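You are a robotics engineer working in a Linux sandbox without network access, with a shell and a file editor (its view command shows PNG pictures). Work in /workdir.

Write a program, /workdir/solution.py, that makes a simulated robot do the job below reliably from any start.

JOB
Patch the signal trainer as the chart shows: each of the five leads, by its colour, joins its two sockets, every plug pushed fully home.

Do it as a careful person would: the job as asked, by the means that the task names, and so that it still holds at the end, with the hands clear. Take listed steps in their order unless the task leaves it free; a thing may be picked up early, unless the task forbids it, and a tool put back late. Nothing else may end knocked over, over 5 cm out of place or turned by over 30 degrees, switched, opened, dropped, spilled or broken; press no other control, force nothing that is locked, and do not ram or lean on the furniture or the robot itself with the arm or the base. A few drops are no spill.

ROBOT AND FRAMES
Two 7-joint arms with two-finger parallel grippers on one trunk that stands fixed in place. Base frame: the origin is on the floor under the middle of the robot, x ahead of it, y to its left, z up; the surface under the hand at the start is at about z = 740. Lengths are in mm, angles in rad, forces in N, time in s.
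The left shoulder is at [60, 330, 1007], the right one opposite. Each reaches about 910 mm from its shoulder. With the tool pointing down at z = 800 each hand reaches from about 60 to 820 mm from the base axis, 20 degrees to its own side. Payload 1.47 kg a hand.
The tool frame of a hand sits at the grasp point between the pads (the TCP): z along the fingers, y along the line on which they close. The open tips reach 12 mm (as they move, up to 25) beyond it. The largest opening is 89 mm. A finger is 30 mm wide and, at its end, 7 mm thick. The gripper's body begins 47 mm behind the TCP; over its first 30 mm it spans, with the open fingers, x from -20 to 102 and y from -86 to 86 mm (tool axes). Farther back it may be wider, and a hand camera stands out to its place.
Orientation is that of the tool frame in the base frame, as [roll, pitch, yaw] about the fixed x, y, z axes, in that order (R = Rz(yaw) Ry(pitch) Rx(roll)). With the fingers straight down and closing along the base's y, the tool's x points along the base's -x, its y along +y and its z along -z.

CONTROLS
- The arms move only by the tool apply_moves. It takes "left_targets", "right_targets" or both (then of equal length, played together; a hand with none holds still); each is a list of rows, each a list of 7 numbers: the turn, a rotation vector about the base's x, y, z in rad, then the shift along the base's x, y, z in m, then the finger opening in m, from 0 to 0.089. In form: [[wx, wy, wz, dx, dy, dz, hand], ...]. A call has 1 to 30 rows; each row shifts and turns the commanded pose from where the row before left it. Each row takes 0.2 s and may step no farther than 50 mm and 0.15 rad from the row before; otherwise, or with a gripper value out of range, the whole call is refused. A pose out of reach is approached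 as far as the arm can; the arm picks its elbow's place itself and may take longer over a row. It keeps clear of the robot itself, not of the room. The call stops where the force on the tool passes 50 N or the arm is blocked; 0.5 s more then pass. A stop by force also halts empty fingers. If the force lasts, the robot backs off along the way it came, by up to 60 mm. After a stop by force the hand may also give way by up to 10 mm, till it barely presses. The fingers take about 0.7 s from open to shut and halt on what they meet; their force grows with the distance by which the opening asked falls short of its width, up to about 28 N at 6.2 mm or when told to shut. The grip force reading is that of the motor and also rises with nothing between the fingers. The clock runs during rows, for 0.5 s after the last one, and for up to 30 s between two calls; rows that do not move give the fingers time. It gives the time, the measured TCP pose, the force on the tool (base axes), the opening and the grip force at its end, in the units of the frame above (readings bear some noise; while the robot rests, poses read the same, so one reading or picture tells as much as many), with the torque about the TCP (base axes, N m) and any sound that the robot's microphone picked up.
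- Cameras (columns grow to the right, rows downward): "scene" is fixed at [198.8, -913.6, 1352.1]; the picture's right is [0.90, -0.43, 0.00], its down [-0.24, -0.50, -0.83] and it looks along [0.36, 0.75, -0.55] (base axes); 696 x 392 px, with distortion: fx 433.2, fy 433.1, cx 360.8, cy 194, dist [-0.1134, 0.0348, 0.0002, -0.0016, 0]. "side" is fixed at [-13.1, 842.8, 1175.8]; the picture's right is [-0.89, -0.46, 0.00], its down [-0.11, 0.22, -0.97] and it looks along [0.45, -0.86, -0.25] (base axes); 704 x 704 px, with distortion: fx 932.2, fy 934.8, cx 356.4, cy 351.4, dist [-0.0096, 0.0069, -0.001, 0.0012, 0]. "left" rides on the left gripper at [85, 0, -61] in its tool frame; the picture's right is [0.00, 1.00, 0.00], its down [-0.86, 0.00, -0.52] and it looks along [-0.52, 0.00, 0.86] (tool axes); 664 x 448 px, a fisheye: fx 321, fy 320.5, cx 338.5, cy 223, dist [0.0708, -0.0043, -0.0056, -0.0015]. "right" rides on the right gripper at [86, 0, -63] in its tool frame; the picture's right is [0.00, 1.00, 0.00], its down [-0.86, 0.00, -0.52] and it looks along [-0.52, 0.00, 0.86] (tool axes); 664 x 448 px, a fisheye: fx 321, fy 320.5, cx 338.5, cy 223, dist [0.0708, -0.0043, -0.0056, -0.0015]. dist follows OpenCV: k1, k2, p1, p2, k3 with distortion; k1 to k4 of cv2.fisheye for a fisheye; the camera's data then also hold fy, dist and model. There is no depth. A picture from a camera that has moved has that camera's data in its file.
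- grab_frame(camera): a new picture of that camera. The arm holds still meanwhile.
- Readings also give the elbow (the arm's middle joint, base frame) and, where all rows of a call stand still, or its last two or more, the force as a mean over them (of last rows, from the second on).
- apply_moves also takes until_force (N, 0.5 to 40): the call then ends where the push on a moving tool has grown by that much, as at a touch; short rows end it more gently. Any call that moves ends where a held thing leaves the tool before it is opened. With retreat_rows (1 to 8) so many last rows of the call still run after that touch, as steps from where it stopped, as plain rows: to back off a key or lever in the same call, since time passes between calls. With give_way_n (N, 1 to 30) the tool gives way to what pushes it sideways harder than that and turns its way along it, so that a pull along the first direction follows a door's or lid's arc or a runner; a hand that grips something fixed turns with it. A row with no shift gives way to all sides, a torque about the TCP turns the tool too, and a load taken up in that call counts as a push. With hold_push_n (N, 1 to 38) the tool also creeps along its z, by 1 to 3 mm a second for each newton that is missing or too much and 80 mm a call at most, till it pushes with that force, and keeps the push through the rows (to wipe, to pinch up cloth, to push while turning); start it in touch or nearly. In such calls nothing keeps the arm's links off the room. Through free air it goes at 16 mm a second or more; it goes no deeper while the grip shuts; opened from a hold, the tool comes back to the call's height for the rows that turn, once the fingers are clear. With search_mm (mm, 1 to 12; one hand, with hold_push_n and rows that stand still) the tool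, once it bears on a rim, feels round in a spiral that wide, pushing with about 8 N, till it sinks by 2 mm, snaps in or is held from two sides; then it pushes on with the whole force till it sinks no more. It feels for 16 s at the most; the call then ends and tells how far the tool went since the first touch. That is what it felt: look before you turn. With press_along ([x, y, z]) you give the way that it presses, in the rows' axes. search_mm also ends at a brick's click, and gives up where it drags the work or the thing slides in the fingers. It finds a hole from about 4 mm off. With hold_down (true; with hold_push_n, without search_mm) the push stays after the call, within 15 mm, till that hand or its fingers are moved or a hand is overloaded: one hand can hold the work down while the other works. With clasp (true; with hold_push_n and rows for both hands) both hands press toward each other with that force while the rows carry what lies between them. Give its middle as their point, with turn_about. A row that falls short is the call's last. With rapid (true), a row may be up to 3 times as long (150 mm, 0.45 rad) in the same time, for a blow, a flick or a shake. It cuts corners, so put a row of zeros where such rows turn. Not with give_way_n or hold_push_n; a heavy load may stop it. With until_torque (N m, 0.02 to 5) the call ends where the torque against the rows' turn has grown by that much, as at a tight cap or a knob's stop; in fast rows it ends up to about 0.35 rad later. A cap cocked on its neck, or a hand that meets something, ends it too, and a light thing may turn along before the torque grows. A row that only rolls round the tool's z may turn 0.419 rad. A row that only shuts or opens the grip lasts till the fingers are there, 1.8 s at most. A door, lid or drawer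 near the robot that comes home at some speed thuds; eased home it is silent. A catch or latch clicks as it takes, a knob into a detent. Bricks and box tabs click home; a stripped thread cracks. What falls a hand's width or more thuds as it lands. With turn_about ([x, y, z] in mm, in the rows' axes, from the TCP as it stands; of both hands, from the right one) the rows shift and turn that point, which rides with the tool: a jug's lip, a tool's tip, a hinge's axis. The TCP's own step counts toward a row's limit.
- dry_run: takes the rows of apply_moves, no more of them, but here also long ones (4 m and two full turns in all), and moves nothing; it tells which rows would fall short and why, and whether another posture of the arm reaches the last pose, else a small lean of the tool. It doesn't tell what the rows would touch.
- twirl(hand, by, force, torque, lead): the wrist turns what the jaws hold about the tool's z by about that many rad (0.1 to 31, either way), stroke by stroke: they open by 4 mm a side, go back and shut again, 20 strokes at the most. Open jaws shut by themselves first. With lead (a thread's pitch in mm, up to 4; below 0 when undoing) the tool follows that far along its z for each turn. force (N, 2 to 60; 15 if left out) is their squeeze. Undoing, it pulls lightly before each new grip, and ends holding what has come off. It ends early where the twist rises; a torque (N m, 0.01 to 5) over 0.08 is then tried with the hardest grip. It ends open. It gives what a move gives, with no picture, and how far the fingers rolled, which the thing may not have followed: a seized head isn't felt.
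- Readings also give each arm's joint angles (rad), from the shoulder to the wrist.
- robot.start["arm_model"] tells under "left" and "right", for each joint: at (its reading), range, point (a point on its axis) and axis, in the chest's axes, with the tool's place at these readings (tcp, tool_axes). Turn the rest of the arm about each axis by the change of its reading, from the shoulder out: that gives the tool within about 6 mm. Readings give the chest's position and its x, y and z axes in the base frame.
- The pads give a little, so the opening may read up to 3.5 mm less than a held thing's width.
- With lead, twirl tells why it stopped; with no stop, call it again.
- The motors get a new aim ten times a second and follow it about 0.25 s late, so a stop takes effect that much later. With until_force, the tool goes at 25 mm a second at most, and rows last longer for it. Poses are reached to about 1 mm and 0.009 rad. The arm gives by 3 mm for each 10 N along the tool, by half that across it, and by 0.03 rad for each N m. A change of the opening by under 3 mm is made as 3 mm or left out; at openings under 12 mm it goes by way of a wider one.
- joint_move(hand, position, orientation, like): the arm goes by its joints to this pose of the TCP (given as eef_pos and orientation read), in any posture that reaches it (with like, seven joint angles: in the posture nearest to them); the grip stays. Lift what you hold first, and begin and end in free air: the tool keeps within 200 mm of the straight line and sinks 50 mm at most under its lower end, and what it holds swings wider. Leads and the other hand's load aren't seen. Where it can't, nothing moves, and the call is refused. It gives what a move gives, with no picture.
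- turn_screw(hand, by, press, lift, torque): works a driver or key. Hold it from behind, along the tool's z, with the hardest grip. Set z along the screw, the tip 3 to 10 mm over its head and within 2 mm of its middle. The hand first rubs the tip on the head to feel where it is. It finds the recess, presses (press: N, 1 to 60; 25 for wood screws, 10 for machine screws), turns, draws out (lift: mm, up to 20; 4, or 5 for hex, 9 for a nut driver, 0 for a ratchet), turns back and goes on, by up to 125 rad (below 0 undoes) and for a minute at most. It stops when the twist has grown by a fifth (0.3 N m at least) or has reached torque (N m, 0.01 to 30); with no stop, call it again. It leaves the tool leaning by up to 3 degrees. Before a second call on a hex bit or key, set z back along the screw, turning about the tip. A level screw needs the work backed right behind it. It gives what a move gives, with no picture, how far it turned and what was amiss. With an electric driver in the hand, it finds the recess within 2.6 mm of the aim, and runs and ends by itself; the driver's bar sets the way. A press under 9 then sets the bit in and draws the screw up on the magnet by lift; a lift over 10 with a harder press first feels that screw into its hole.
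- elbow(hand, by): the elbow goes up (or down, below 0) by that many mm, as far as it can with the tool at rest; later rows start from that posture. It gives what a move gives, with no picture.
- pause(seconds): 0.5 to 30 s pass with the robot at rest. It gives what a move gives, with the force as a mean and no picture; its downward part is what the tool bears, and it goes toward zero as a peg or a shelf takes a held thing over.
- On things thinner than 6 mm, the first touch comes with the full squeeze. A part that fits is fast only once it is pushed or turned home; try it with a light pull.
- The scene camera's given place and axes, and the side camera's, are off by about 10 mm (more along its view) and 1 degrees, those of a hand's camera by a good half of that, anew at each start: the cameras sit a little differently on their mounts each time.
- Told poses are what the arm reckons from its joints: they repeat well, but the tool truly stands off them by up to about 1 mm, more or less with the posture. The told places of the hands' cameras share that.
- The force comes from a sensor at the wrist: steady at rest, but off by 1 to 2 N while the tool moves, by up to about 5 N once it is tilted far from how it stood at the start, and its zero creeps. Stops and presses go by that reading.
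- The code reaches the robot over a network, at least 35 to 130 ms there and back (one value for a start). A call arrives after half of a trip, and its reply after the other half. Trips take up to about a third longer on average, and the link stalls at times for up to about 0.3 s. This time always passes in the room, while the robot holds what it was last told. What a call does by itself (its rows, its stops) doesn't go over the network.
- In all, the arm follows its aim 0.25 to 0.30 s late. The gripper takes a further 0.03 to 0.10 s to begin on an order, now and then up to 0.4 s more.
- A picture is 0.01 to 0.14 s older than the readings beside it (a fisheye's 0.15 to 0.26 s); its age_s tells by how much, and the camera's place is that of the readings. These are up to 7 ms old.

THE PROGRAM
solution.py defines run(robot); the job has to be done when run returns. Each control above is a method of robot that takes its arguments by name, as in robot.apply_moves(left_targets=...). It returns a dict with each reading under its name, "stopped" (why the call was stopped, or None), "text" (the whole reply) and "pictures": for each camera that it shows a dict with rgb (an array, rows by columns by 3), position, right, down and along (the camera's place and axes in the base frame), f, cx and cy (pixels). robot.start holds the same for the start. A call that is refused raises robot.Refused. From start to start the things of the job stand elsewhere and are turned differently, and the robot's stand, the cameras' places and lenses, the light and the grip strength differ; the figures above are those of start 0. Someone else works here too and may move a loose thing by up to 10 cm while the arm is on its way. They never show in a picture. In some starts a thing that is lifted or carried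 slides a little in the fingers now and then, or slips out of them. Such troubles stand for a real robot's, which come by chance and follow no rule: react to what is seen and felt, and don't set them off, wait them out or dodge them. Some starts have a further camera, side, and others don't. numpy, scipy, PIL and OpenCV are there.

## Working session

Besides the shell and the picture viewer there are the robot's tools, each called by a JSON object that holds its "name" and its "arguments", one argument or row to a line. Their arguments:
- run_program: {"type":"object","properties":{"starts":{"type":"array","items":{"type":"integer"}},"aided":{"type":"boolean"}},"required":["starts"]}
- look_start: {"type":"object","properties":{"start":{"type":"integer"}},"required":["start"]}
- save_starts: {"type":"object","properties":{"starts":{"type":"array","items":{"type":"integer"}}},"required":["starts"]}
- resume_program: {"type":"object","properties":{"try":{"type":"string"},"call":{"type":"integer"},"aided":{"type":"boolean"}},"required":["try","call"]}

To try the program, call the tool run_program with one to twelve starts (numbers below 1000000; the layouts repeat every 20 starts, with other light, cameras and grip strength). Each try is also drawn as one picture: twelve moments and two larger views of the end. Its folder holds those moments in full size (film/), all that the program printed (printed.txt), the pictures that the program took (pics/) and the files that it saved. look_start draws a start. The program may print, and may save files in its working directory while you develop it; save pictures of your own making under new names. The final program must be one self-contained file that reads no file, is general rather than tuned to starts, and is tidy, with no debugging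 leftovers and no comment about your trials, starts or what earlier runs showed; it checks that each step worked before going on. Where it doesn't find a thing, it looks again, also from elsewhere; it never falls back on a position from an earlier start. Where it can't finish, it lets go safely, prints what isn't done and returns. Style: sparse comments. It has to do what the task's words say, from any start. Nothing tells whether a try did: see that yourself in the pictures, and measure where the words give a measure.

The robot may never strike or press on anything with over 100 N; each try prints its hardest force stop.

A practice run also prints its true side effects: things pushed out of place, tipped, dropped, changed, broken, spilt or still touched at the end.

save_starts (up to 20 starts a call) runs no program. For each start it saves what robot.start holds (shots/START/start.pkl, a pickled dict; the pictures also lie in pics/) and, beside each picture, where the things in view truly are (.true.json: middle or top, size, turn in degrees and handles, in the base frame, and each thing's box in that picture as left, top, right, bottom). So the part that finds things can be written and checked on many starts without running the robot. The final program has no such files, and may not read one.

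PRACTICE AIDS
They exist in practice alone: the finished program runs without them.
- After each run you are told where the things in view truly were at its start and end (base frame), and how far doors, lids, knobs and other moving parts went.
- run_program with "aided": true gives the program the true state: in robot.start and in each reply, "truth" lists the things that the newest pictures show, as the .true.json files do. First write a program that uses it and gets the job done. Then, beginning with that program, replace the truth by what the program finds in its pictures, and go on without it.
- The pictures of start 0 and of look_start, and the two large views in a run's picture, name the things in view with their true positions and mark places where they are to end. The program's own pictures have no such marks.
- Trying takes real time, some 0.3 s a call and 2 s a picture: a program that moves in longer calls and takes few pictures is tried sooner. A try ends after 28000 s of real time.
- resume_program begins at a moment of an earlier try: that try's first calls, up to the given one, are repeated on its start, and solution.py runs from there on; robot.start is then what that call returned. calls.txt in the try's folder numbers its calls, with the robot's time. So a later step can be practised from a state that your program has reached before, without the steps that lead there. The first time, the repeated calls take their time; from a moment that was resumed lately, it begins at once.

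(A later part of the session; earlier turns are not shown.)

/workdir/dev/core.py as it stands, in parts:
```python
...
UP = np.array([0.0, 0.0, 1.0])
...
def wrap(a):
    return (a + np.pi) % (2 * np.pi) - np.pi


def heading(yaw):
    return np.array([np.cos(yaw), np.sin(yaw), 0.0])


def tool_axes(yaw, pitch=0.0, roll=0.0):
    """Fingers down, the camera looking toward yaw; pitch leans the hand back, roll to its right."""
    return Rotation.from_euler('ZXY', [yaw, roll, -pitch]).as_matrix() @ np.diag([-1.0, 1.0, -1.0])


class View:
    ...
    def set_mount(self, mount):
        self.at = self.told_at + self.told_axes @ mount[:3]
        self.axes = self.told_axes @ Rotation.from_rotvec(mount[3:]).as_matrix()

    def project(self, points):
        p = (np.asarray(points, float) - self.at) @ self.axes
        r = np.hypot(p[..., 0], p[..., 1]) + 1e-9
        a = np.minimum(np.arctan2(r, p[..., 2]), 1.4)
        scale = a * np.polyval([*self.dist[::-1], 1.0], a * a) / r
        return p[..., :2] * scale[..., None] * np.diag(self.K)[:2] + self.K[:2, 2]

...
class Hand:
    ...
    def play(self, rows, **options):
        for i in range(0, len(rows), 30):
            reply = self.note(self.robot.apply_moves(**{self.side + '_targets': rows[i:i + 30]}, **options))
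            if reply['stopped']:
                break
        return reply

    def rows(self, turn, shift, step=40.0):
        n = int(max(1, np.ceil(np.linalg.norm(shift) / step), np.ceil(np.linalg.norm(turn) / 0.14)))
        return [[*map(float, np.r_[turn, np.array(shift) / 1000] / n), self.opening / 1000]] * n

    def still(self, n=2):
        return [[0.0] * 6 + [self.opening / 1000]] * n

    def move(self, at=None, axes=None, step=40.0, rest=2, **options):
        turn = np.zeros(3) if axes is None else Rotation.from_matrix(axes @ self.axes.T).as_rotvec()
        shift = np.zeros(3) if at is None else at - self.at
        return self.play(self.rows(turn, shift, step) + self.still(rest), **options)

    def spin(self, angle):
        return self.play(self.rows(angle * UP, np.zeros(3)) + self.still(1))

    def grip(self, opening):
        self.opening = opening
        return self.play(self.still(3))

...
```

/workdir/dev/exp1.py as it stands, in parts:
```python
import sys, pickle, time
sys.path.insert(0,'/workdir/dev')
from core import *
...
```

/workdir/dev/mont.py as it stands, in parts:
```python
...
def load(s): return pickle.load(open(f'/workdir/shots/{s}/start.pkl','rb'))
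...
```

```bash
cd /workdir; cat runs/005*/log.txt | sed 's/np.float64//g; s/array//g' | cut -c1-150 | tail -n +90 | grep -v '^goto'; cat > dev/show.py <<'E'
import sys,pickle; sys.path.insert(0,'/workdir/dev')
from core import *
def tile(ims,cols,out):
    ims=list(ims)
    while len(ims)%cols: ims.append(ims[0]*0)
    cv2.imwrite(out,np.vstack([np.hstack(ims[i:i+cols]) for i in range(0,len(ims),cols)])[...,::-1])
def prep(rgb,label,crop=None,sc=1,gamma=.7):
    im=rgb[::-1,::-1]
    if crop: im=im[crop[1]:crop[3],crop[0]:crop[2]]
    im=cv2.resize(np.ascontiguousarray(im),None,fx=sc,fy=sc,interpolation=cv2.INTER_CUBIC if sc>1 else cv2.INTER_AREA)
    im=(255*(im/255)**gamma).astype(np.uint8); cv2.putText(im,label,(4,14),0,.5,(255,255,0),1); return im
E
python3 - <<'E'
import sys; sys.path.insert(0,'/workdir/dev')
from show import *
log,mount,panel=pickle.load(open('/workdir/runs/005_start11/log.pkl','rb'))
ov=[l for l in log if l[0]=='over'][2:]
tile([prep(l[1].rgb,str(i),None,.75) for i,l in enumerate(ov)],3,'/workdir/view/a.png')
ims=[]
for n in (2,5,7,8):
    for t in ('hover','gripped','front','in','left'):
        l=[l for l in log if l[0]==t][n]; ims.append(prep(l[1].rgb,t,(245,50,405,270),1.8))
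tile(ims,5,'/workdir/view/b.png')
E
```

```text
== yellow 5
[(([467., -38., 747.]), (1.5707963267948966)), (([ 467., -414.,  747.]), (-1.5707963267948966))]
down [ 1.   0.7 -0.1] [-0.2  0.   0.3] None
grip 14.5 28.5 [-0.3 -0.1  0.6]
[(([474., -52., 747.]), (0.866302262552679)), (([ 646., -171.,  786.]), (-0.07677189126977804))]
16 depth 19.0 [-11.   -1.7   5.4] 14.5 None []
[(([474., -52., 747.]), (0.866302262552679)), (([ 669., -172.,  786.]), (-0.07677189126977804))] [ 667.  -173.4  785. ]
== yellow 4
[(([474., -52., 747.]), (0.866302262552679)), (([ 669., -172.,  786.]), (-0.03844259002118798))]
down [-0.4  0.8  0.1] [-0.2 -0.3  0. ] None
grip 14.5 27.3 [-0.2 -0.2  0. ]
[(([ 647., -136.,  785.]), (1.4570043196511886)), (([ 669., -172.,  786.]), (-0.03844259002118798))]
16 depth 33.8 [0.2 0.5 1.1] 14.5 stopped in row 7 (right hand): the force on the tool changed by as much as was asked; the commanded pose now lies on 
[(([ 656., -137.,  786.]), (-0.07677189126977804)), (([ 669., -172.,  786.]), (-0.03844259002118798))] [ 669.5 -138.4  785. ]
== white 11
[(([406.,  -1., 747.]), (1.5707963267948966)), (([ 400., -377.,  747.]), (-1.6092389168160846))]
down [ 0.4 -0.3  0. ] [-0.2 -0.1  0.6] None
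grip 14.5 28.2 [-0.2 -0.2  0.6]
[(([ 427., -107.,  747.]), (1.843805029881607)), (([ 631., -381.,  785.]), (-0.07982998571223732))]
16 depth 21.2 [-12.5   0.3   5.1] 14.5 None []
[(([ 428., -112.,  747.]), (1.9295669970654687)), (([ 651., -382.,  786.]), (-0.07677189126977804))] [ 651.9 -382.8  785. ]
== white 10
[(([ 428., -112.,  747.]), (1.965587446494658)), (([ 652., -382.,  786.]), (-0.07677189126977804))]
down [0.  0.1 0.2] [-0.2  0.3  0. ] None
grip 14.5 28.0 [-0.2  0.2 -0.1]
[(([ 633., -345.,  785.]), (-0.03844259002118798)), (([ 652., -382.,  786.]), (-0.07677189126977804))]
16 depth 22.8 [-19.    1.3   9.5] 14.5 None []
[(([ 652., -347.,  786.]), (-0.07677189126977804)), (([ 652., -382.,  786.]), (-0.07677189126977804))] [ 654.4 -347.9  785. ]
```

View /workdir/view/a.png

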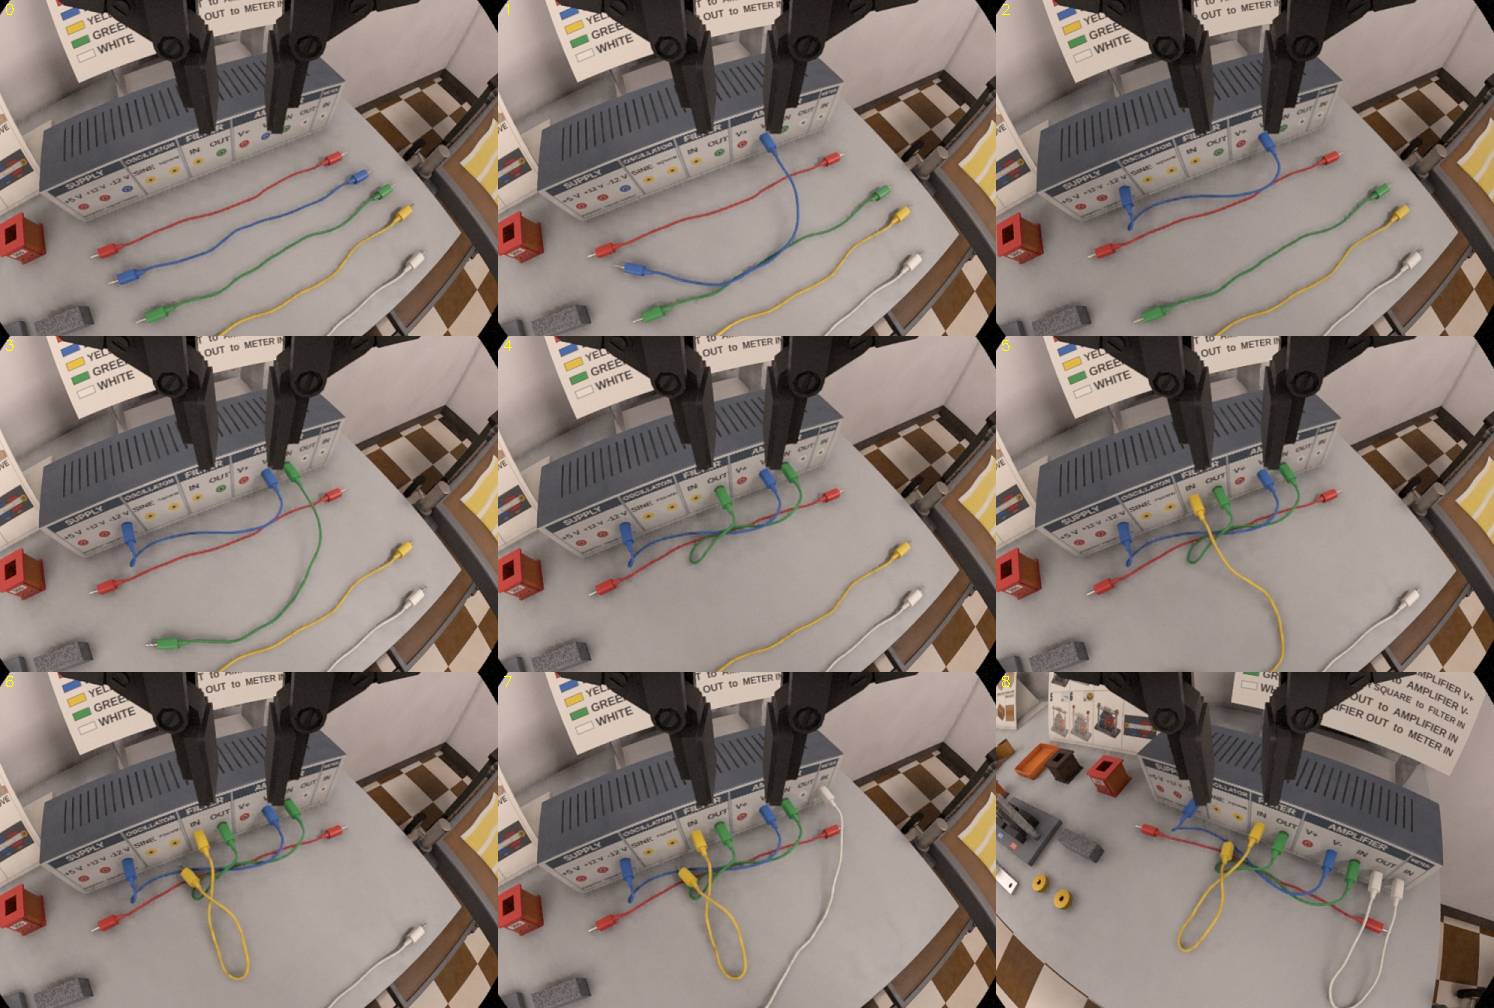

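View /workdir/view/b.png

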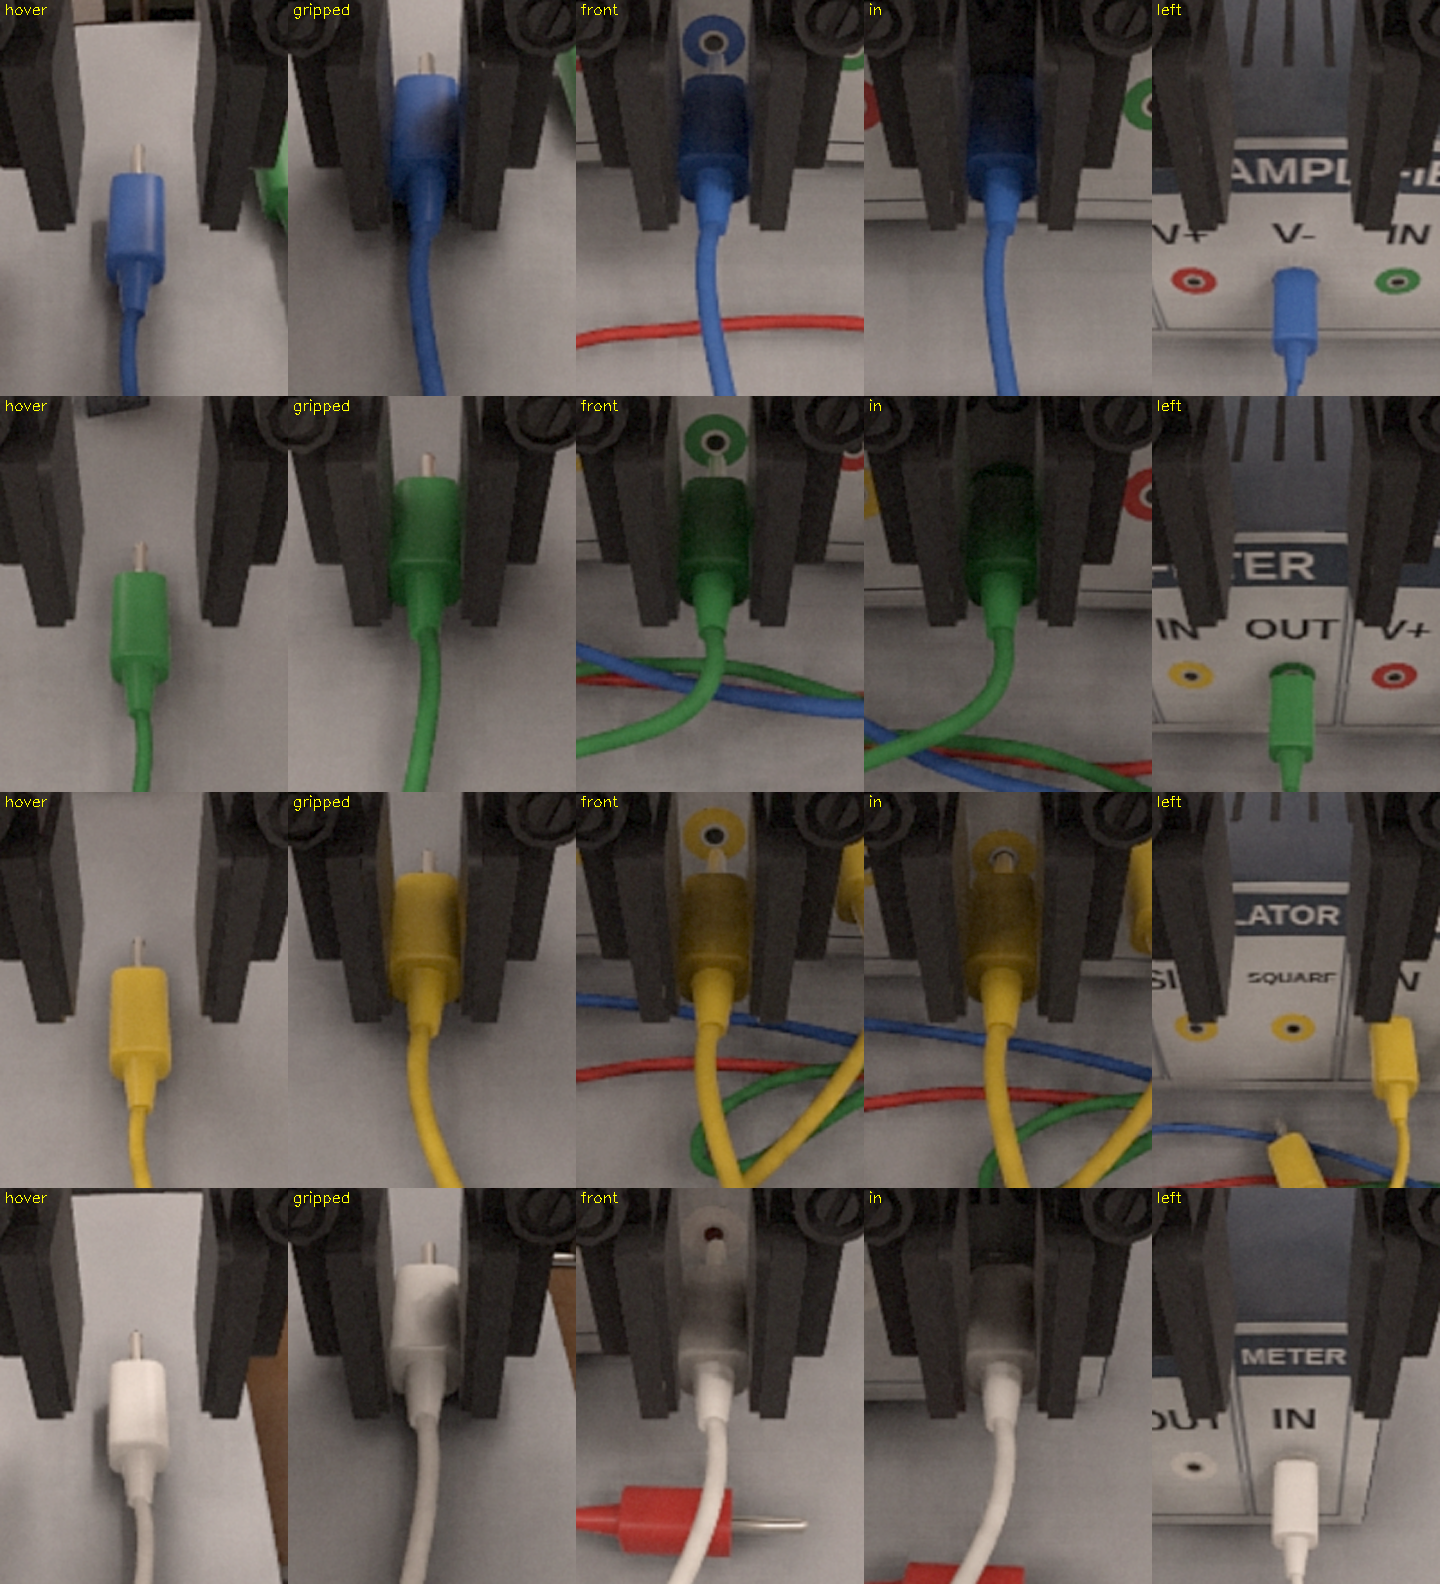

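```bash
cd /workdir; cat > dev/meas2.py <<'E'
import sys,pickle; sys.path.insert(0,'dev')
from core import *
log,mount,panel=pickle.load(open('runs/004_start2/log.pkl','rb'))
ims=[]
for tag,v,p,R,w in log[-4:-1]:
    v.set_mount(mount); s=3.5
    Y,Z=np.meshgrid(np.arange(-100,100,1/s),np.arange(-70,30,1/s))
    uv=v.project(p+R[:,0]*12-Y[...,None]*R[:,1]+Z[...,None]*R[:,2]).astype(np.float32)
    im=cv2.remap(v.rgb,uv[...,0],uv[...,1],cv2.INTER_CUBIC,borderValue=(120,0,120)); im=(255*(im/255)**.6).astype(np.uint8)
    for k in range(-100,100,10): cv2.line(im,(int((k+100)*s),0),(int((k+100)*s),im.shape[0] if k%50==0 else 8),(255,255,0),1)
    for k in range(-70,30,10): cv2.line(im,(0,int((k+70)*s)),(im.shape[1] if k%50==0 else 8,int((k+70)*s)),(255,255,0),1)
    ims.append(im)
cv2.imwrite('view/a.png',np.hstack(ims[:2])[...,::-1])
E
python3 dev/meas2.py; sed -n '88,118p' runs/005_start11/calls.txt | tr '\n' ';'
```

```text
88 118.7 s apply_moves;89 120.5 s apply_moves;90 120.5 s grab_frame;91 122.5 s apply_moves;92 123.9 s apply_moves;93 123.9 s grab_frame;94 125.5 s apply_moves;95 125.6 s grab_frame;96 131.8 s apply_moves;97 135.1 s apply_moves;98 136.9 s apply_moves;99 137.0 s grab_frame;100 139.8 s apply_moves;101 139.8 s grab_frame;102 141.6 s apply_moves;103 143.2 s apply_moves;104 143.3 s grab_frame;105 145.5 s apply_moves;106 145.5 s grab_frame;107 148.3 s apply_moves;108 150.1 s apply_moves;109 150.1 s grab_frame;110 152.1 s apply_moves;111 153.5 s apply_moves;112 153.5 s grab_frame;113 155.1 s apply_moves;114 155.2 s grab_frame;115 158.6 s apply_moves;116 160.3 s apply_moves;117 160.4 s grab_frame;118 163.2 s apply_moves;
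```

View /workdir/view/a.png

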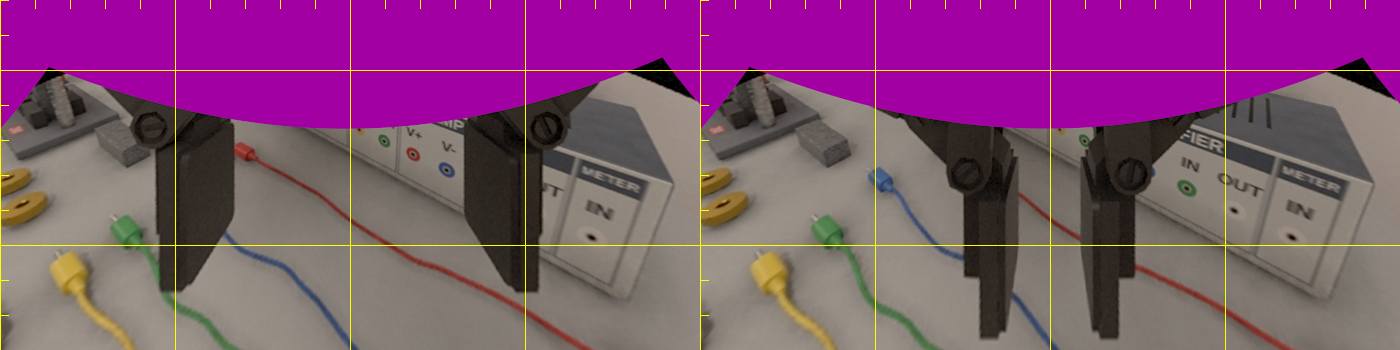

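```bash
cd /workdir; cat > dev/xb.py <<'E'
import sys, pickle, time
sys.path.insert(0,'/workdir/dev')
from core import *
D=np.radians
np.set_printoptions(precision=1,suppress=True,legacy='1.25')
SH=np.array([60,-330.])
class X:
    def __init__(s,robot,cal):
        s.robot=robot; s.F=open('log.txt','w'); s.L=Hand(robot,'left'); s.H=Hand(robot,'right'); s.log=[]; s.t=None
        _,s.H.mount,s.panel=pickle.load(open(f'/workdir/runs/{cal}/log.pkl','rb'))
    def P(s,*a): print(*a,file=s.F,flush=True)
    def snap(s,tag):
        H=s.H; r=s.robot.grab_frame(camera='right'); v=View(r['pictures']['right'],H.mount)
        s.t=r.get('truth'); s.log.append((tag,v,H.at,H.axes,H.width,s.t)); return v
    def yaw(s): return np.arctan2(-s.H.axes[1,0],-s.H.axes[0,0])
    def goto(s,p,yaw,pitch=0,roll=0,side=0):
        H=s.H; az=np.arctan2(*(p[:2]-SH)[::-1]); j=wrap(np.pi+az-yaw)
        if side*j<0 and abs(j)>np.pi-D(12): j+=2*np.pi*side
        el=np.array(H.reply['right_elbow']); phi=np.arctan2(*(H.at-el)[1::-1])
        want=-(j-H.joints[6])+az-phi; d=wrap(yaw-s.yaw()); d+=2*np.pi*round((want-d)/2/np.pi)
        if abs(d)>2.5: H.spin(d-np.sign(d)*1.5)
        H.move(p,tool_axes(yaw,pitch,roll),rest=2)
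        if H.reply['stopped'] or np.linalg.norm(H.at-p)>3: s.P('goto',p,'err',H.at-p,H.joints,H.reply['stopped'])
    def plugs(s,c):
        t=s.t; t=t['things'] if isinstance(t,dict) else t
        lead=[x for x in t if x['name']==c+' patch lead']; out=[]
        for x in t:
            if x['name']==c+' patch plug':
                p=np.array(x['centre']); cs=np.array(lead[0]['corners']); q=cs[np.linalg.norm(cs-p,axis=1).argmin()]
                out.append((p,round(np.arctan2(*(p-q)[1::-1]),3)))
        return out
    def extra(s): return [l for l in s.H.reply['text'].split('\n') if not l.startswith(('left','right','chest','time'))]
    def save(s):
        for l in s.log: l[1]._hsv=None
        pickle.dump((s.log,s.H.mount,s.panel),open('log.pkl','wb'))
E
cat > solution.py <<'E'
import sys; sys.path.insert(0,'/workdir/dev')
from xb import *
def run(robot):
    x=X(robot,'004_start13'); H=x.H; pn=x.panel; P=x.P
    x.L.move(np.array([400,250,1130.]))
    base=pn.middle*[1,1,0]
    H.grip(22)
    p=base-190*pn.inward-50*pn.left
    x.goto(p+900*UP,D(-90)); H.move(p+775*UP); H.move(p+755*UP,until_force=2,step=1.5); P('table',H.at,H.force); H.move(p+790*UP)
    for lean in (0,10,20,27,34,40):
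        R=tool_axes(pn.yaw+D(-90),0,D(lean)); c=base-60*pn.left+(740+6+18*np.sin(D(lean)))*UP-25*R[:,2]
        H.move(c-(95-lean)*pn.inward+20*UP,R); H.move(c-(90-1.2*lean)*pn.inward,R)
        H.move(c-5*pn.inward,until_force=3,step=4,rest=0)
        tip=H.at+25*H.axes[:,2]; P('lean',lean,'tip dist',round((base-tip)@pn.inward,1),'z',round(tip[2],1),H.force,H.reply['right_ft_torque'],H.reply['stopped'] is not None)
        H.move(H.at-15*pn.inward+15*UP)
    # friction drag on the red plug
    H.move(H.at-30*pn.inward+100*UP)
    x.goto(np.array([480,-100,900.]),pn.yaw); H.grip(0); x.snap('a'); P(x.plugs('red'))
    q=max(x.plugs('red'),key=lambda p:p[0][1]); c=q[0]-2*heading(q[1]); d=(base-c)@pn.inward; c=c-max(0,25-d)*pn.inward; P('d',d)
    x.goto(c*[1,1,0]+880*UP-20*pn.inward,pn.yaw); H.move(c*[1,1,0]+790*UP-20*pn.inward); H.move(c*[1,1,0]+790*UP,until_force=4,step=4); P(H.at,H.force,H.reply['stopped'])
    H.move(c*[1,1,0]+770*UP,until_force=3,step=2); P('touch',H.at,H.force); x.snap('b')
    H.play(H.rows(np.zeros(3),-60*pn.inward,4),hold_push_n=5); P('drag',H.at,H.force,x.extra()); x.snap('c'); P(x.plugs('red'))
    H.move(H.at+40*UP); x.snap('d'); P(x.plugs('red'))
    x.save()
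E
```

```text
(no output)
```

{"name": "run_program", "arguments": {
  "starts": [13],
  "aided": true
}}

```text
start 13: the program ran to its end; ended at 79 s after 44 calls; force stops 0; side effects: none; picture: runs/006_start13/film.png
truly, at the start (base frame, mm): red patch lead middle [505.0, -269.0, 744.0]; red patch plug middle [561.0, -92.0, 747.0], turned -39.0 degrees; red patch plug middle [491.0, -454.0, 747.0], turned 173.0 degrees; blue patch lead middle [468.0, -171.0, 744.0]; blue patch plug middle [506.0, 12.0, 747.0], turned -161.0 degrees; blue patch plug middle [451.0, -359.0, 747.0], turned 32.0 degrees; yellow patch lead middle [373.0, -230.0, 743.0]; yellow patch plug middle [373.0, -42.0, 747.0], turned -19.0 degrees; yellow patch plug middle [373.0, -418.0, 747.0], turned -165.0 degrees; green patch lead middle [495.0, -175.0, 743.0]; green patch plug middle [468.0, 9.0, 747.0], turned -142.0 degrees; green patch plug middle [528.0, -359.0, 747.0], turned -13.0 degrees; white patch lead middle [305.0, -164.0, 743.0]; white patch plug middle [304.0, 24.0, 747.0], turned 5.0 degrees; white patch plug middle [305.0, -352.0, 747.0], turned 174.0 degrees; brass thumb nut middle [369.0, 68.0, 747.0], turned -90.0 degrees
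truly, at the end (base frame, mm): red patch lead middle [504.0, -269.0, 744.0]; red patch plug middle [560.0, -92.0, 747.0], turned -63.0 degrees; red patch plug middle [491.0, -454.0, 747.0], turned -175.0 degrees; blue patch lead middle [468.0, -171.0, 744.0]; blue patch plug middle [506.0, 12.0, 747.0], turned -161.0 degrees; blue patch plug middle [451.0, -359.0, 747.0], turned 32.0 degrees; yellow patch lead middle [373.0, -230.0, 743.0]; yellow patch plug middle [373.0, -42.0, 747.0], turned 3.0 degrees; yellow patch plug middle [373.0, -418.0, 747.0], turned 166.0 degrees; green patch lead middle [495.0, -175.0, 743.0]; green patch plug middle [468.0, 9.0, 747.0], turned 125.0 degrees; green patch plug middle [528.0, -359.0, 747.0], turned 8.0 degrees; white patch lead middle [305.0, -164.0, 743.0]; white patch plug middle [304.0, 24.0, 747.0], turned 5.0 degrees; white patch plug middle [305.0, -352.0, 747.0], turned 174.0 degrees; signal trainer middle [628.0, -199.0, 795.0], turned -91.0 degrees
```

```bash
cd /workdir; cat runs/006*/log.txt | cut -c1-250; cat > solution.py <<'E'
import sys; sys.path.insert(0,'/workdir/dev')
from xb import *
def run(robot):
    x=X(robot,'005_start11'); H=x.H; pn=x.panel; P=x.P; H.opening=0
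    s=pn.sockets[9]+19.6*UP; p0=H.at.copy()
    P((s-H.at)@pn.inward)
    for i in range(30):
        H.play(H.rows(np.zeros(3),pn.inward*(4 if i==0 else 1.2))+H.still(2))
        x.snap('s') if i%3==0 or i>14 else 0
        t=min(x.plugs('green'),key=lambda p:p[0][1])[0]
        P(i,'tcp',round((s-H.at)@pn.inward,1),'dy',round((H.at-s)@pn.left,1),'dz',round((H.at-s)[2],1),'pitch',round(np.degrees(H.axes[:,2]@pn.inward),2),'plug',round((s-t)@pn.inward,1),H.force,H.reply['right_ft_torque'],x.extra())
        if H.reply['stopped'] or H.force[0]<-42: break
    x.save()
E
```

```text
table [ 382.  -248.2  768.8] [-0.1 -0.2  0.2]
lean 0 tip dist 61.3 z 746.5 [-0.7  0.1  0.1] [-0.01, -0.06, -0.01] True
lean 10 tip dist 48.3 z 749.6 [-0.7 -0.3  0.7] [0.03, -0.05, -0.01] True
lean 20 tip dist 34.1 z 751.8 [-1.6 -0.2  1.8] [0.0, -0.1, -0.04] True
lean 27 tip dist 23.1 z 755.9 [ 0.3 -0.2  0.8] [0.01, 0.11, 0.0] True
lean 34 tip dist 15.1 z 755.2 [-0.1 -0.2  0.9] [0.02, 0.17, 0.02] True
lean 40 tip dist 13.1 z 756.7 [0.8 0.  0.8] [-0.01, 0.2, -0.01] True
[(array([561., -92., 747.]), 1.141), (array([ 491., -454.,  747.]), -1.609)]
d 12.754781949983919
[548.1 -93.3 790.1] [-0.2 -0.1  0.1] None
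touch [548.5 -93.9 778.7] [-0.3 -0.2  0.9]
drag [490.5 -93.1 764.5] [2.8 0.1 4.9] []
[(array([560., -92., 747.]), 1.09), (array([ 491., -454.,  747.]), -1.609)]
[(array([560., -92., 747.]), 1.09), (array([ 491., -454.,  747.]), -1.609)]
```

{"name": "resume_program", "arguments": {
  "try": "runs/005_start11",
  "call": 99,
  "aided": true
}}

```text
start 11: the program ran to its end; ended at 174 s after 50 calls; force stops 1, the hardest at 50 N; side effects: blue patch a is still touched; picture: runs/007_start11/film.png
truly, at the start (base frame, mm): red patch lead middle [619.0, -186.0, 743.0]; red patch plug middle [633.0, 2.0, 747.0], turned -7.0 degrees; red patch plug middle [604.0, -373.0, 747.0], turned 175.0 degrees; blue patch lead middle [571.0, -203.0, 743.0]; blue patch plug middle [586.0, -16.0, 747.0], turned -176.0 degrees; blue patch plug middle [555.0, -390.0, 747.0], turned -13.0 degrees; yellow patch lead middle [467.0, -226.0, 743.0]; yellow patch plug middle [467.0, -38.0, 747.0], turned 3.0 degrees; yellow patch plug middle [467.0, -414.0, 747.0], turned 174.0 degrees; green patch lead middle [519.0, -221.0, 743.0]; green patch plug middle [526.0, -33.0, 747.0], turned 177.0 degrees; green patch plug middle [513.0, -409.0, 747.0], turned 3.0 degrees; white patch lead middle [404.0, -189.0, 743.0]; white patch plug middle [406.0, -1.0, 747.0], turned 4.0 degrees; white patch plug middle [400.0, -377.0, 747.0], turned 173.0 degrees; brass thumb nut middle [469.0, 68.0, 747.0], turned -90.0 degrees
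truly, at the end (base frame, mm): red patch lead middle [619.0, -186.0, 743.0]; red patch plug middle [633.0, 2.0, 747.0], turned -7.0 degrees; red patch plug middle [604.0, -373.0, 747.0], turned 175.0 degrees; blue patch lead middle [637.0, -153.0, 765.0]; blue patch plug middle [678.0, -67.0, 786.0], turned -41.0 degrees; blue patch plug middle [662.0, -277.0, 786.0], turned 99.0 degrees; yellow patch lead middle [467.0, -226.0, 743.0]; yellow patch plug middle [467.0, -38.0, 747.0], turned 3.0 degrees; yellow patch plug middle [467.0, -414.0, 747.0], turned 174.0 degrees; green patch lead middle [519.0, -221.0, 743.0]; green patch plug middle [526.0, -33.0, 747.0], turned 163.0 degrees; green patch plug middle [513.0, -409.0, 747.0], turned 14.0 degrees; white patch lead middle [404.0, -189.0, 743.0]; white patch plug middle [406.0, -1.0, 747.0], turned 4.0 degrees; white patch plug middle [400.0, -377.0, 747.0], turned 173.0 degrees; signal trainer middle [734.0, -195.0, 795.0], turned -94.0 degrees
```

```bash
cd /workdir; cat runs/007*/log.txt | cut -c1-250
```

```text
41.85155515762343
0 tcp 38.4 dy 244.9 dz -0.3 pitch -0.23 plug 148.7 [-0.1 -0.3  0. ] [0.08, -0.01, -0.01] ['stops so far: 1, the hardest at 50 N']
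1 tcp 36.7 dy 244.8 dz 0.0 pitch -0.23 plug 148.7 [-0.1 -0.1 -0.2] [0.01, -0.01, -0.01] ['stops so far: 1, the hardest at 50 N']
2 tcp 35.6 dy 244.8 dz -0.1 pitch -0.23 plug 148.7 [-0.2 -0.3 -0.2] [0.04, -0.04, -0.01] ['stops so far: 1, the hardest at 50 N']
3 tcp 35.1 dy 244.7 dz 0.1 pitch -0.23 plug 148.7 [-1.2  0.2  0.3] [0.04, -0.04, 0.01] ['stops so far: 1, the hardest at 50 N']
4 tcp 33.6 dy 245.2 dz 0.7 pitch -0.11 plug 148.7 [-0.6  1.   0.9] [0.06, -0.06, 0.04] ['stops so far: 1, the hardest at 50 N']
5 tcp 32.5 dy 245.4 dz 0.7 pitch -0.11 plug 148.7 [-1.3  1.2  2.2] [0.1, -0.08, 0.05] ['stops so far: 1, the hardest at 50 N']
6 tcp 31.1 dy 245.4 dz 0.7 pitch -0.11 plug 148.7 [-1.6  1.7  2.7] [0.07, -0.1, 0.06] ['stops so far: 1, the hardest at 50 N']
7 tcp 30.1 dy 245.3 dz 0.7 pitch -0.11 plug 148.7 [-2.5  1.4  3.2] [0.07, -0.11, 0.05] ['stops so far: 1, the hardest at 50 N']
8 tcp 29.4 dy 245.4 dz 0.7 pitch -0.11 plug 148.7 [-3.5  1.8  3.6] [0.08, -0.09, 0.05] ['stops so far: 1, the hardest at 50 N']
9 tcp 28.2 dy 245.3 dz 0.7 pitch -0.11 plug 148.7 [-3.3  1.1  3.9] [0.04, -0.1, 0.03] ['stops so far: 1, the hardest at 50 N']
10 tcp 26.4 dy 245.5 dz 0.7 pitch -0.11 plug 148.7 [-3.5  1.2  3.8] [0.03, -0.1, 0.02] ['stops so far: 1, the hardest at 50 N']
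11 tcp 25.7 dy 245.4 dz 0.8 pitch -0.11 plug 148.7 [-3.5  1.4  3.5] [0.08, -0.06, 0.03] ['stops so far: 1, the hardest at 50 N']
12 tcp 25.0 dy 245.5 dz 0.6 pitch -0.11 plug 148.7 [-3.7  1.8  3.6] [0.05, -0.06, 0.05] ['stops so far: 1, the hardest at 50 N']
13 tcp 24.1 dy 245.6 dz 0.7 pitch -0.23 plug 148.7 [-5.2  0.7  4.3] [0.03, -0.06, 0.01] ['stops so far: 1, the hardest at 50 N']
14 tcp 23.4 dy 245.4 dz 0.9 pitch -0.34 plug 148.7 [-6.8  0.7  4.9] [0.04, -0.04, 0.01] ['stops so far: 1, the hardest at 50 N']
15 tcp 23.0 dy 245.4 dz 0.9 pitch -0.4 plug 148.7 [-7.7  0.6  5. ] [0.02, -0.03, -0.01] ['stops so far: 1, the hardest at 50 N']
16 tcp 22.3 dy 245.5 dz 1.0 pitch -0.4 plug 148.7 [-9.9 -0.6  5.7] [0.02, -0.01, -0.04] ['stops so far: 1, the hardest at 50 N']
17 tcp 21.8 dy 245.5 dz 1.0 pitch -0.52 plug 148.7 [-11.   -1.2   6.2] [0.02, 0.03, -0.07] ['stops so far: 1, the hardest at 50 N']
18 tcp 20.1 dy 245.4 dz 0.9 pitch -0.52 plug 148.7 [-10.7  -0.9   6.3] [0.01, -0.02, -0.06] ['stops so far: 1, the hardest at 50 N']
19 tcp 18.7 dy 245.2 dz 1.0 pitch -0.52 plug 148.7 [-10.6  -1.1   6.2] [-0.01, -0.02, -0.06] ['heard: snap', 'stops so far: 1, the hardest at 50 N']
20 tcp 18.1 dy 245.6 dz 0.9 pitch -0.52 plug 148.7 [-10.7  -1.    6.1] [-0.01, 0.0, -0.06] ['stops so far: 1, the hardest at 50 N']
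21 tcp 18.0 dy 245.6 dz 0.9 pitch -0.52 plug 148.7 [-14.1  -1.4   7. ] [-0.02, -0.02, -0.1] ['stops so far: 1, the hardest at 50 N']
22 tcp 17.9 dy 245.7 dz 0.9 pitch -0.63 plug 148.7 [-17.3  -2.5   8.2] [-0.04, -0.03, -0.1] ['stops so far: 1, the hardest at 50 N']
23 tcp 17.9 dy 245.7 dz 0.8 pitch -0.69 plug 148.7 [-18.6  -2.2   8.5] [-0.04, 0.0, -0.11] ['stops so far: 1, the hardest at 50 N']
24 tcp 17.7 dy 245.7 dz 0.8 pitch -0.97 plug 148.7 [-22.1  -3.4   9.7] [-0.07, 0.09, -0.11] ['stops so far: 1, the hardest at 50 N']
25 tcp 17.6 dy 245.7 dz 0.7 pitch -1.32 plug 148.7 [-25.9  -4.7  11.1] [-0.1, 0.18, -0.11] ['stops so far: 1, the hardest at 50 N']
26 tcp 17.5 dy 245.6 dz 0.7 pitch -1.43 plug 148.7 [-27.2  -4.5  11.7] [-0.1, 0.19, -0.13] ['stops so far: 1, the hardest at 50 N']
27 tcp 17.4 dy 245.7 dz 0.7 pitch -1.6 plug 148.7 [-28.6  -5.7  12.6] [-0.1, 0.25, -0.14] ['stops so far: 1, the hardest at 50 N']
28 tcp 17.3 dy 245.7 dz 0.7 pitch -1.72 plug 148.7 [-30.1  -5.5  13.1] [-0.12, 0.29, -0.15] ['stops so far: 1, the hardest at 50 N']
29 tcp 15.4 dy 246.2 dz 0.0 pitch -1.89 plug 148.7 [-28.6  -5.4  11.2] [-0.04, 0.45, -0.22] ['stops so far: 1, the hardest at 50 N']
```

```bash
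cd /workdir; tail -12 runs/006_start13/calls.txt | tr '\n' ';'; cat > solution.py <<'E'
import sys; sys.path.insert(0,'/workdir/dev')
from xb import *
def run(robot):
    x=X(robot,'004_start13'); H=x.H; pn=x.panel; P=x.P
    x.L.move(np.array([400,250,1130.]))
    base=pn.middle*[1,1,0]
    H.grip(34)
    x.goto(np.array([480,-100,900.]),pn.yaw+D(20),side=1);x.snap('a'); P(x.plugs('red'))
    for rep in range(1):
        q=max(x.plugs('red'),key=lambda p:p[0][1]); c=q[0]-3*heading(q[1]); yaw=q[1]-np.pi/2
        d=(base-c)@pn.inward; c=c-max(0,30-d)*heading(yaw); P('d',d,q,c)
        x.goto(c*[1,1,0]+880*UP-20*pn.inward,yaw+0.3,D(10),side=1)
        x.goto(c*[1,1,0]+800*UP-20*pn.inward,yaw,D(10),side=-1); x.snap('b')
    x.save()
E
cat > solution.py <<'E'
import sys; sys.path.insert(0,'/workdir/dev')
from xb import *
def run(robot):
    x=X(robot,'004_start13'); H=x.H; pn=x.panel; P=x.P
    base=pn.middle*[1,1,0]
    H.grip(36); x.snap('a'); P(x.plugs('red'))
    q=max(x.plugs('red'),key=lambda p:p[0][1]); c=q[0]-3*heading(q[1]); yaw=max(q[1]-np.pi/2,D(-12))
    d=(base-c)@pn.inward; c=c-max(0,29-d)*heading(yaw); P('d',d,q,c,H.at,H.joints)
    R=tool_axes(yaw); c[2]=0
    H.move(c+800*UP-20*pn.inward,R); H.move(c+790*UP,until_force=3,step=4); P(H.at,H.force,H.reply['stopped']); x.snap('b')
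    H.move(c+768*UP,until_force=2,step=2); P('touch',H.at,H.force); x.snap('b')
    H.grip(0); P(H.width,H.reply['right_grasp_force'],H.force); x.snap('c')
    H.move(H.at-70*pn.inward+8*UP,step=10); P('drag',H.at,H.width,H.force,x.extra()); x.snap('c'); P(x.plugs('red'))
    H.move(H.at-7*UP);H.grip(36)
    H.move(H.at+40*UP); x.snap('d'); P(x.plugs('red'))
    x.save()
E
```

```text
33 64.7 s apply_moves;34 66.1 s apply_moves;35 66.1 s grab_frame;36 67.5 s apply_moves;37 69.1 s apply_moves;38 71.3 s apply_moves;39 73.7 s apply_moves;40 73.8 s grab_frame;41 77.4 s apply_moves;42 77.4 s grab_frame;43 78.6 s apply_moves;44 78.7 s grab_frame;
```

{"name": "resume_program", "arguments": {
  "try": "runs/006_start13",
  "call": 44,
  "aided": true
}}

```text
start 13: the program ran to its end; ended at 93 s after 15 calls; force stops 0; side effects: none; picture: runs/008_start13/film.png
truly, at the start (base frame, mm): red patch lead middle [505.0, -269.0, 744.0]; red patch plug middle [561.0, -92.0, 747.0], turned -39.0 degrees; red patch plug middle [491.0, -454.0, 747.0], turned 173.0 degrees; blue patch lead middle [468.0, -171.0, 744.0]; blue patch plug middle [506.0, 12.0, 747.0], turned -161.0 degrees; blue patch plug middle [451.0, -359.0, 747.0], turned 32.0 degrees; yellow patch lead middle [373.0, -230.0, 743.0]; yellow patch plug middle [373.0, -42.0, 747.0], turned -19.0 degrees; yellow patch plug middle [373.0, -418.0, 747.0], turned -165.0 degrees; green patch lead middle [495.0, -175.0, 743.0]; green patch plug middle [468.0, 9.0, 747.0], turned -142.0 degrees; green patch plug middle [528.0, -359.0, 747.0], turned -13.0 degrees; white patch lead middle [305.0, -164.0, 743.0]; white patch plug middle [304.0, 24.0, 747.0], turned 5.0 degrees; white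 patch plug middle [305.0, -352.0, 747.0], turned 174.0 degrees; brass thumb nut middle [369.0, 68.0, 747.0], turned -90.0 degrees
truly, at the end (base frame, mm): red patch lead middle [504.0, -269.0, 744.0]; red patch plug middle [561.0, -92.0, 747.0], turned -62.0 degrees; red patch plug middle [491.0, -454.0, 747.0], turned 178.0 degrees; blue patch lead middle [468.0, -171.0, 744.0]; blue patch plug middle [506.0, 12.0, 747.0], turned -161.0 degrees; blue patch plug middle [451.0, -359.0, 747.0], turned 32.0 degrees; yellow patch lead middle [373.0, -230.0, 743.0]; yellow patch plug middle [373.0, -42.0, 747.0], turned 3.0 degrees; yellow patch plug middle [373.0, -418.0, 747.0], turned 166.0 degrees; green patch lead middle [495.0, -175.0, 743.0]; green patch plug middle [468.0, 9.0, 747.0], turned 126.0 degrees; green patch plug middle [528.0, -359.0, 747.0], turned 23.0 degrees; white patch lead middle [305.0, -164.0, 743.0]; white patch plug middle [304.0, 24.0, 747.0], turned 5.0 degrees; white patch plug middle [305.0, -352.0, 747.0], turned 174.0 degrees; signal trainer middle [628.0, -199.0, 795.0], turned -91.0 degrees
```

```bash
cd /workdir; cat runs/008*/log.txt | cut -c1-250; python3 - <<'E'
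import sys; sys.path.insert(0,'/workdir/dev')
from show import *
log,mount,panel=pickle.load(open('/workdir/runs/008_start13/log.pkl','rb'))
tile([prep(l[1].rgb,l[0],(180,20,480,260),1.5) for l in log],3,'/workdir/view/a.png')
E
cat > solution.py <<'E'
import sys; sys.path.insert(0,'/workdir/dev')
from xb import *
def run(robot):
    x=X(robot,'005_start11'); H=x.H; pn=x.panel; P=x.P; H.opening=0
    s=pn.sockets[9]+19.6*UP; p0=H.at.copy()
    P((s-H.at)@pn.inward); x.snap('s')
    for i in range(34):
        f=H.force; side=(f-pn.inward*(f@pn.inward))*0.15
        H.play(H.rows(np.zeros(3),pn.inward*(4 if i<4 else 1.0)+side)+H.still(2))
        P(i,'tcp',round((s-H.at)@pn.inward,1),'dy',round((H.at-s)@pn.left,1),'dz',round((H.at-s)[2],1),'pitch',round(np.degrees(H.axes[:,2]@pn.inward),2),H.force,x.extra()[:-1])
        if H.reply['stopped'] or H.force[0]<-30: break
        if 'snap' in H.reply['text']: break
    x.snap('s'); P(x.plugs('green'))
    x.save()
E
```

```text
[(array([560., -92., 747.]), 1.09), (array([ 491., -454.,  747.]), -1.609)]
d 14.303454681781473 (array([560., -92., 747.]), 1.09) [544.2 -91.6 747. ] [488.2 -93.3 801. ] [-0.4  0.5  0.9  2.1 -0.6  0.8 -2.2]
[544.7 -91.1 790.2] [-0.1  0.   0. ] None
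touch [544.3 -91.3 778.6] [-0.9 -0.3  0.4]
0.0 22.9 [-0.4 -0.3  0.6]
drag [526.6 -91.5 780.6] 0.0 [-0.4  0.1 -0.1] ['stopped in row 3 (right hand): the held thing left the tool; the commanded pose is now the measured one']
[(array([561., -92., 747.]), 1.056), (array([ 491., -454.,  747.]), -1.571)]
[(array([561., -92., 747.]), 1.056), (array([ 491., -454.,  747.]), -1.571)]
```

{"name": "resume_program", "arguments": {
  "try": "runs/005_start11",
  "call": 117,
  "aided": true
}}

```text
start 11: the program ran to its end; ended at 182 s after 20 calls; force stops 0; side effects: green patch b is still touched; picture: runs/009_start11/film.png
truly, at the start (base frame, mm): red patch lead middle [619.0, -186.0, 743.0]; red patch plug middle [633.0, 2.0, 747.0], turned -7.0 degrees; red patch plug middle [604.0, -373.0, 747.0], turned 175.0 degrees; blue patch lead middle [571.0, -203.0, 743.0]; blue patch plug middle [586.0, -16.0, 747.0], turned -176.0 degrees; blue patch plug middle [555.0, -390.0, 747.0], turned -13.0 degrees; yellow patch lead middle [467.0, -226.0, 743.0]; yellow patch plug middle [467.0, -38.0, 747.0], turned 3.0 degrees; yellow patch plug middle [467.0, -414.0, 747.0], turned 174.0 degrees; green patch lead middle [519.0, -221.0, 743.0]; green patch plug middle [526.0, -33.0, 747.0], turned 177.0 degrees; green patch plug middle [513.0, -409.0, 747.0], turned 3.0 degrees; white patch lead middle [404.0, -189.0, 743.0]; white patch plug middle [406.0, -1.0, 747.0], turned 4.0 degrees; white patch plug middle [400.0, -377.0, 747.0], turned 173.0 degrees; brass thumb nut middle [469.0, 68.0, 747.0], turned -90.0 degrees
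truly, at the end (base frame, mm): red patch lead middle [619.0, -186.0, 743.0]; red patch plug middle [633.0, 2.0, 747.0], turned -7.0 degrees; red patch plug middle [604.0, -373.0, 747.0], turned 175.0 degrees; blue patch lead middle [635.0, -153.0, 765.0]; blue patch plug middle [675.0, -68.0, 786.0], turned -98.0 degrees; blue patch plug middle [662.0, -277.0, 786.0], turned 101.0 degrees; yellow patch lead middle [467.0, -226.0, 743.0]; yellow patch plug middle [467.0, -38.0, 747.0], turned 3.0 degrees; yellow patch plug middle [467.0, -414.0, 747.0], turned 174.0 degrees; green patch lead middle [532.0, -219.0, 755.0]; green patch plug middle [528.0, -53.0, 747.0], turned -18.0 degrees; green patch plug middle [658.0, -312.0, 786.0], turned 2.0 degrees; white patch lead middle [404.0, -189.0, 743.0]; white patch plug middle [406.0, -1.0, 747.0], turned 4.0 degrees; white patch plug middle [400.0, -377.0, 747.0], turned 173.0 degrees; signal trainer middle [733.0, -195.0, 795.0], turned -94.0 degrees
```

```bash
cd /workdir; cat runs/009*/log.txt | cut -c1-250
```

```text
41.799741962133815
0 tcp 38.1 dy -0.3 dz 0.1 pitch 0.17 [ 0.1 -0.5 -0.4] []
1 tcp 34.5 dy 0.1 dz 0.3 pitch 0.29 [ 0.1  0.1 -0.2] []
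2 tcp 31.4 dy 0.2 dz 0.5 pitch 0.11 [-3.8  0.8  1.8] []
3 tcp 28.3 dy 0.2 dz 0.8 pitch 0.0 [-5.2  1.1  2.3] []
4 tcp 26.7 dy 0.1 dz 0.5 pitch 0.0 [-5.2  1.5  1.8] []
5 tcp 26.4 dy 0.2 dz 0.6 pitch -0.11 [-4.7  1.   0.8] []
6 tcp 25.4 dy 0.3 dz 0.7 pitch -0.23 [-5.2  0.6  1.2] []
7 tcp 25.0 dy 0.4 dz 0.7 pitch -0.17 [-6.9  0.3  2. ] []
8 tcp 24.9 dy 0.3 dz 0.8 pitch -0.29 [-7.7  0.2  2.2] []
9 tcp 24.2 dy 0.4 dz 0.8 pitch -0.4 [-10.7  -0.2   3.5] []
10 tcp 24.1 dy 0.4 dz 0.9 pitch -0.52 [-11.2  -0.2   2.4] []
11 tcp 23.7 dy 0.5 dz 1.0 pitch -0.57 [-12.9   0.2   3. ] []
12 tcp 23.3 dy 0.1 dz 1.0 pitch -0.69 [-14.3   0.7   3.6] []
13 tcp 23.1 dy 0.1 dz 1.1 pitch -0.8 [-15.    0.    2.9] []
14 tcp 22.8 dy 0.3 dz 1.1 pitch -0.92 [-16.6   0.5   3.6] []
15 tcp 22.6 dy 0.2 dz 1.2 pitch -1.09 [-17.1   1.1   2.7] []
16 tcp 22.3 dy 0.4 dz 1.1 pitch -1.2 [-18.6   0.2   3. ] []
17 tcp 19.5 dy 0.4 dz 0.9 pitch -1.03 [-14.7   0.8   0.6] ['heard: snap']
[(array([528., -53., 747.]), 1.176), (array([ 658., -312.,  786.]), -0.077)]
```

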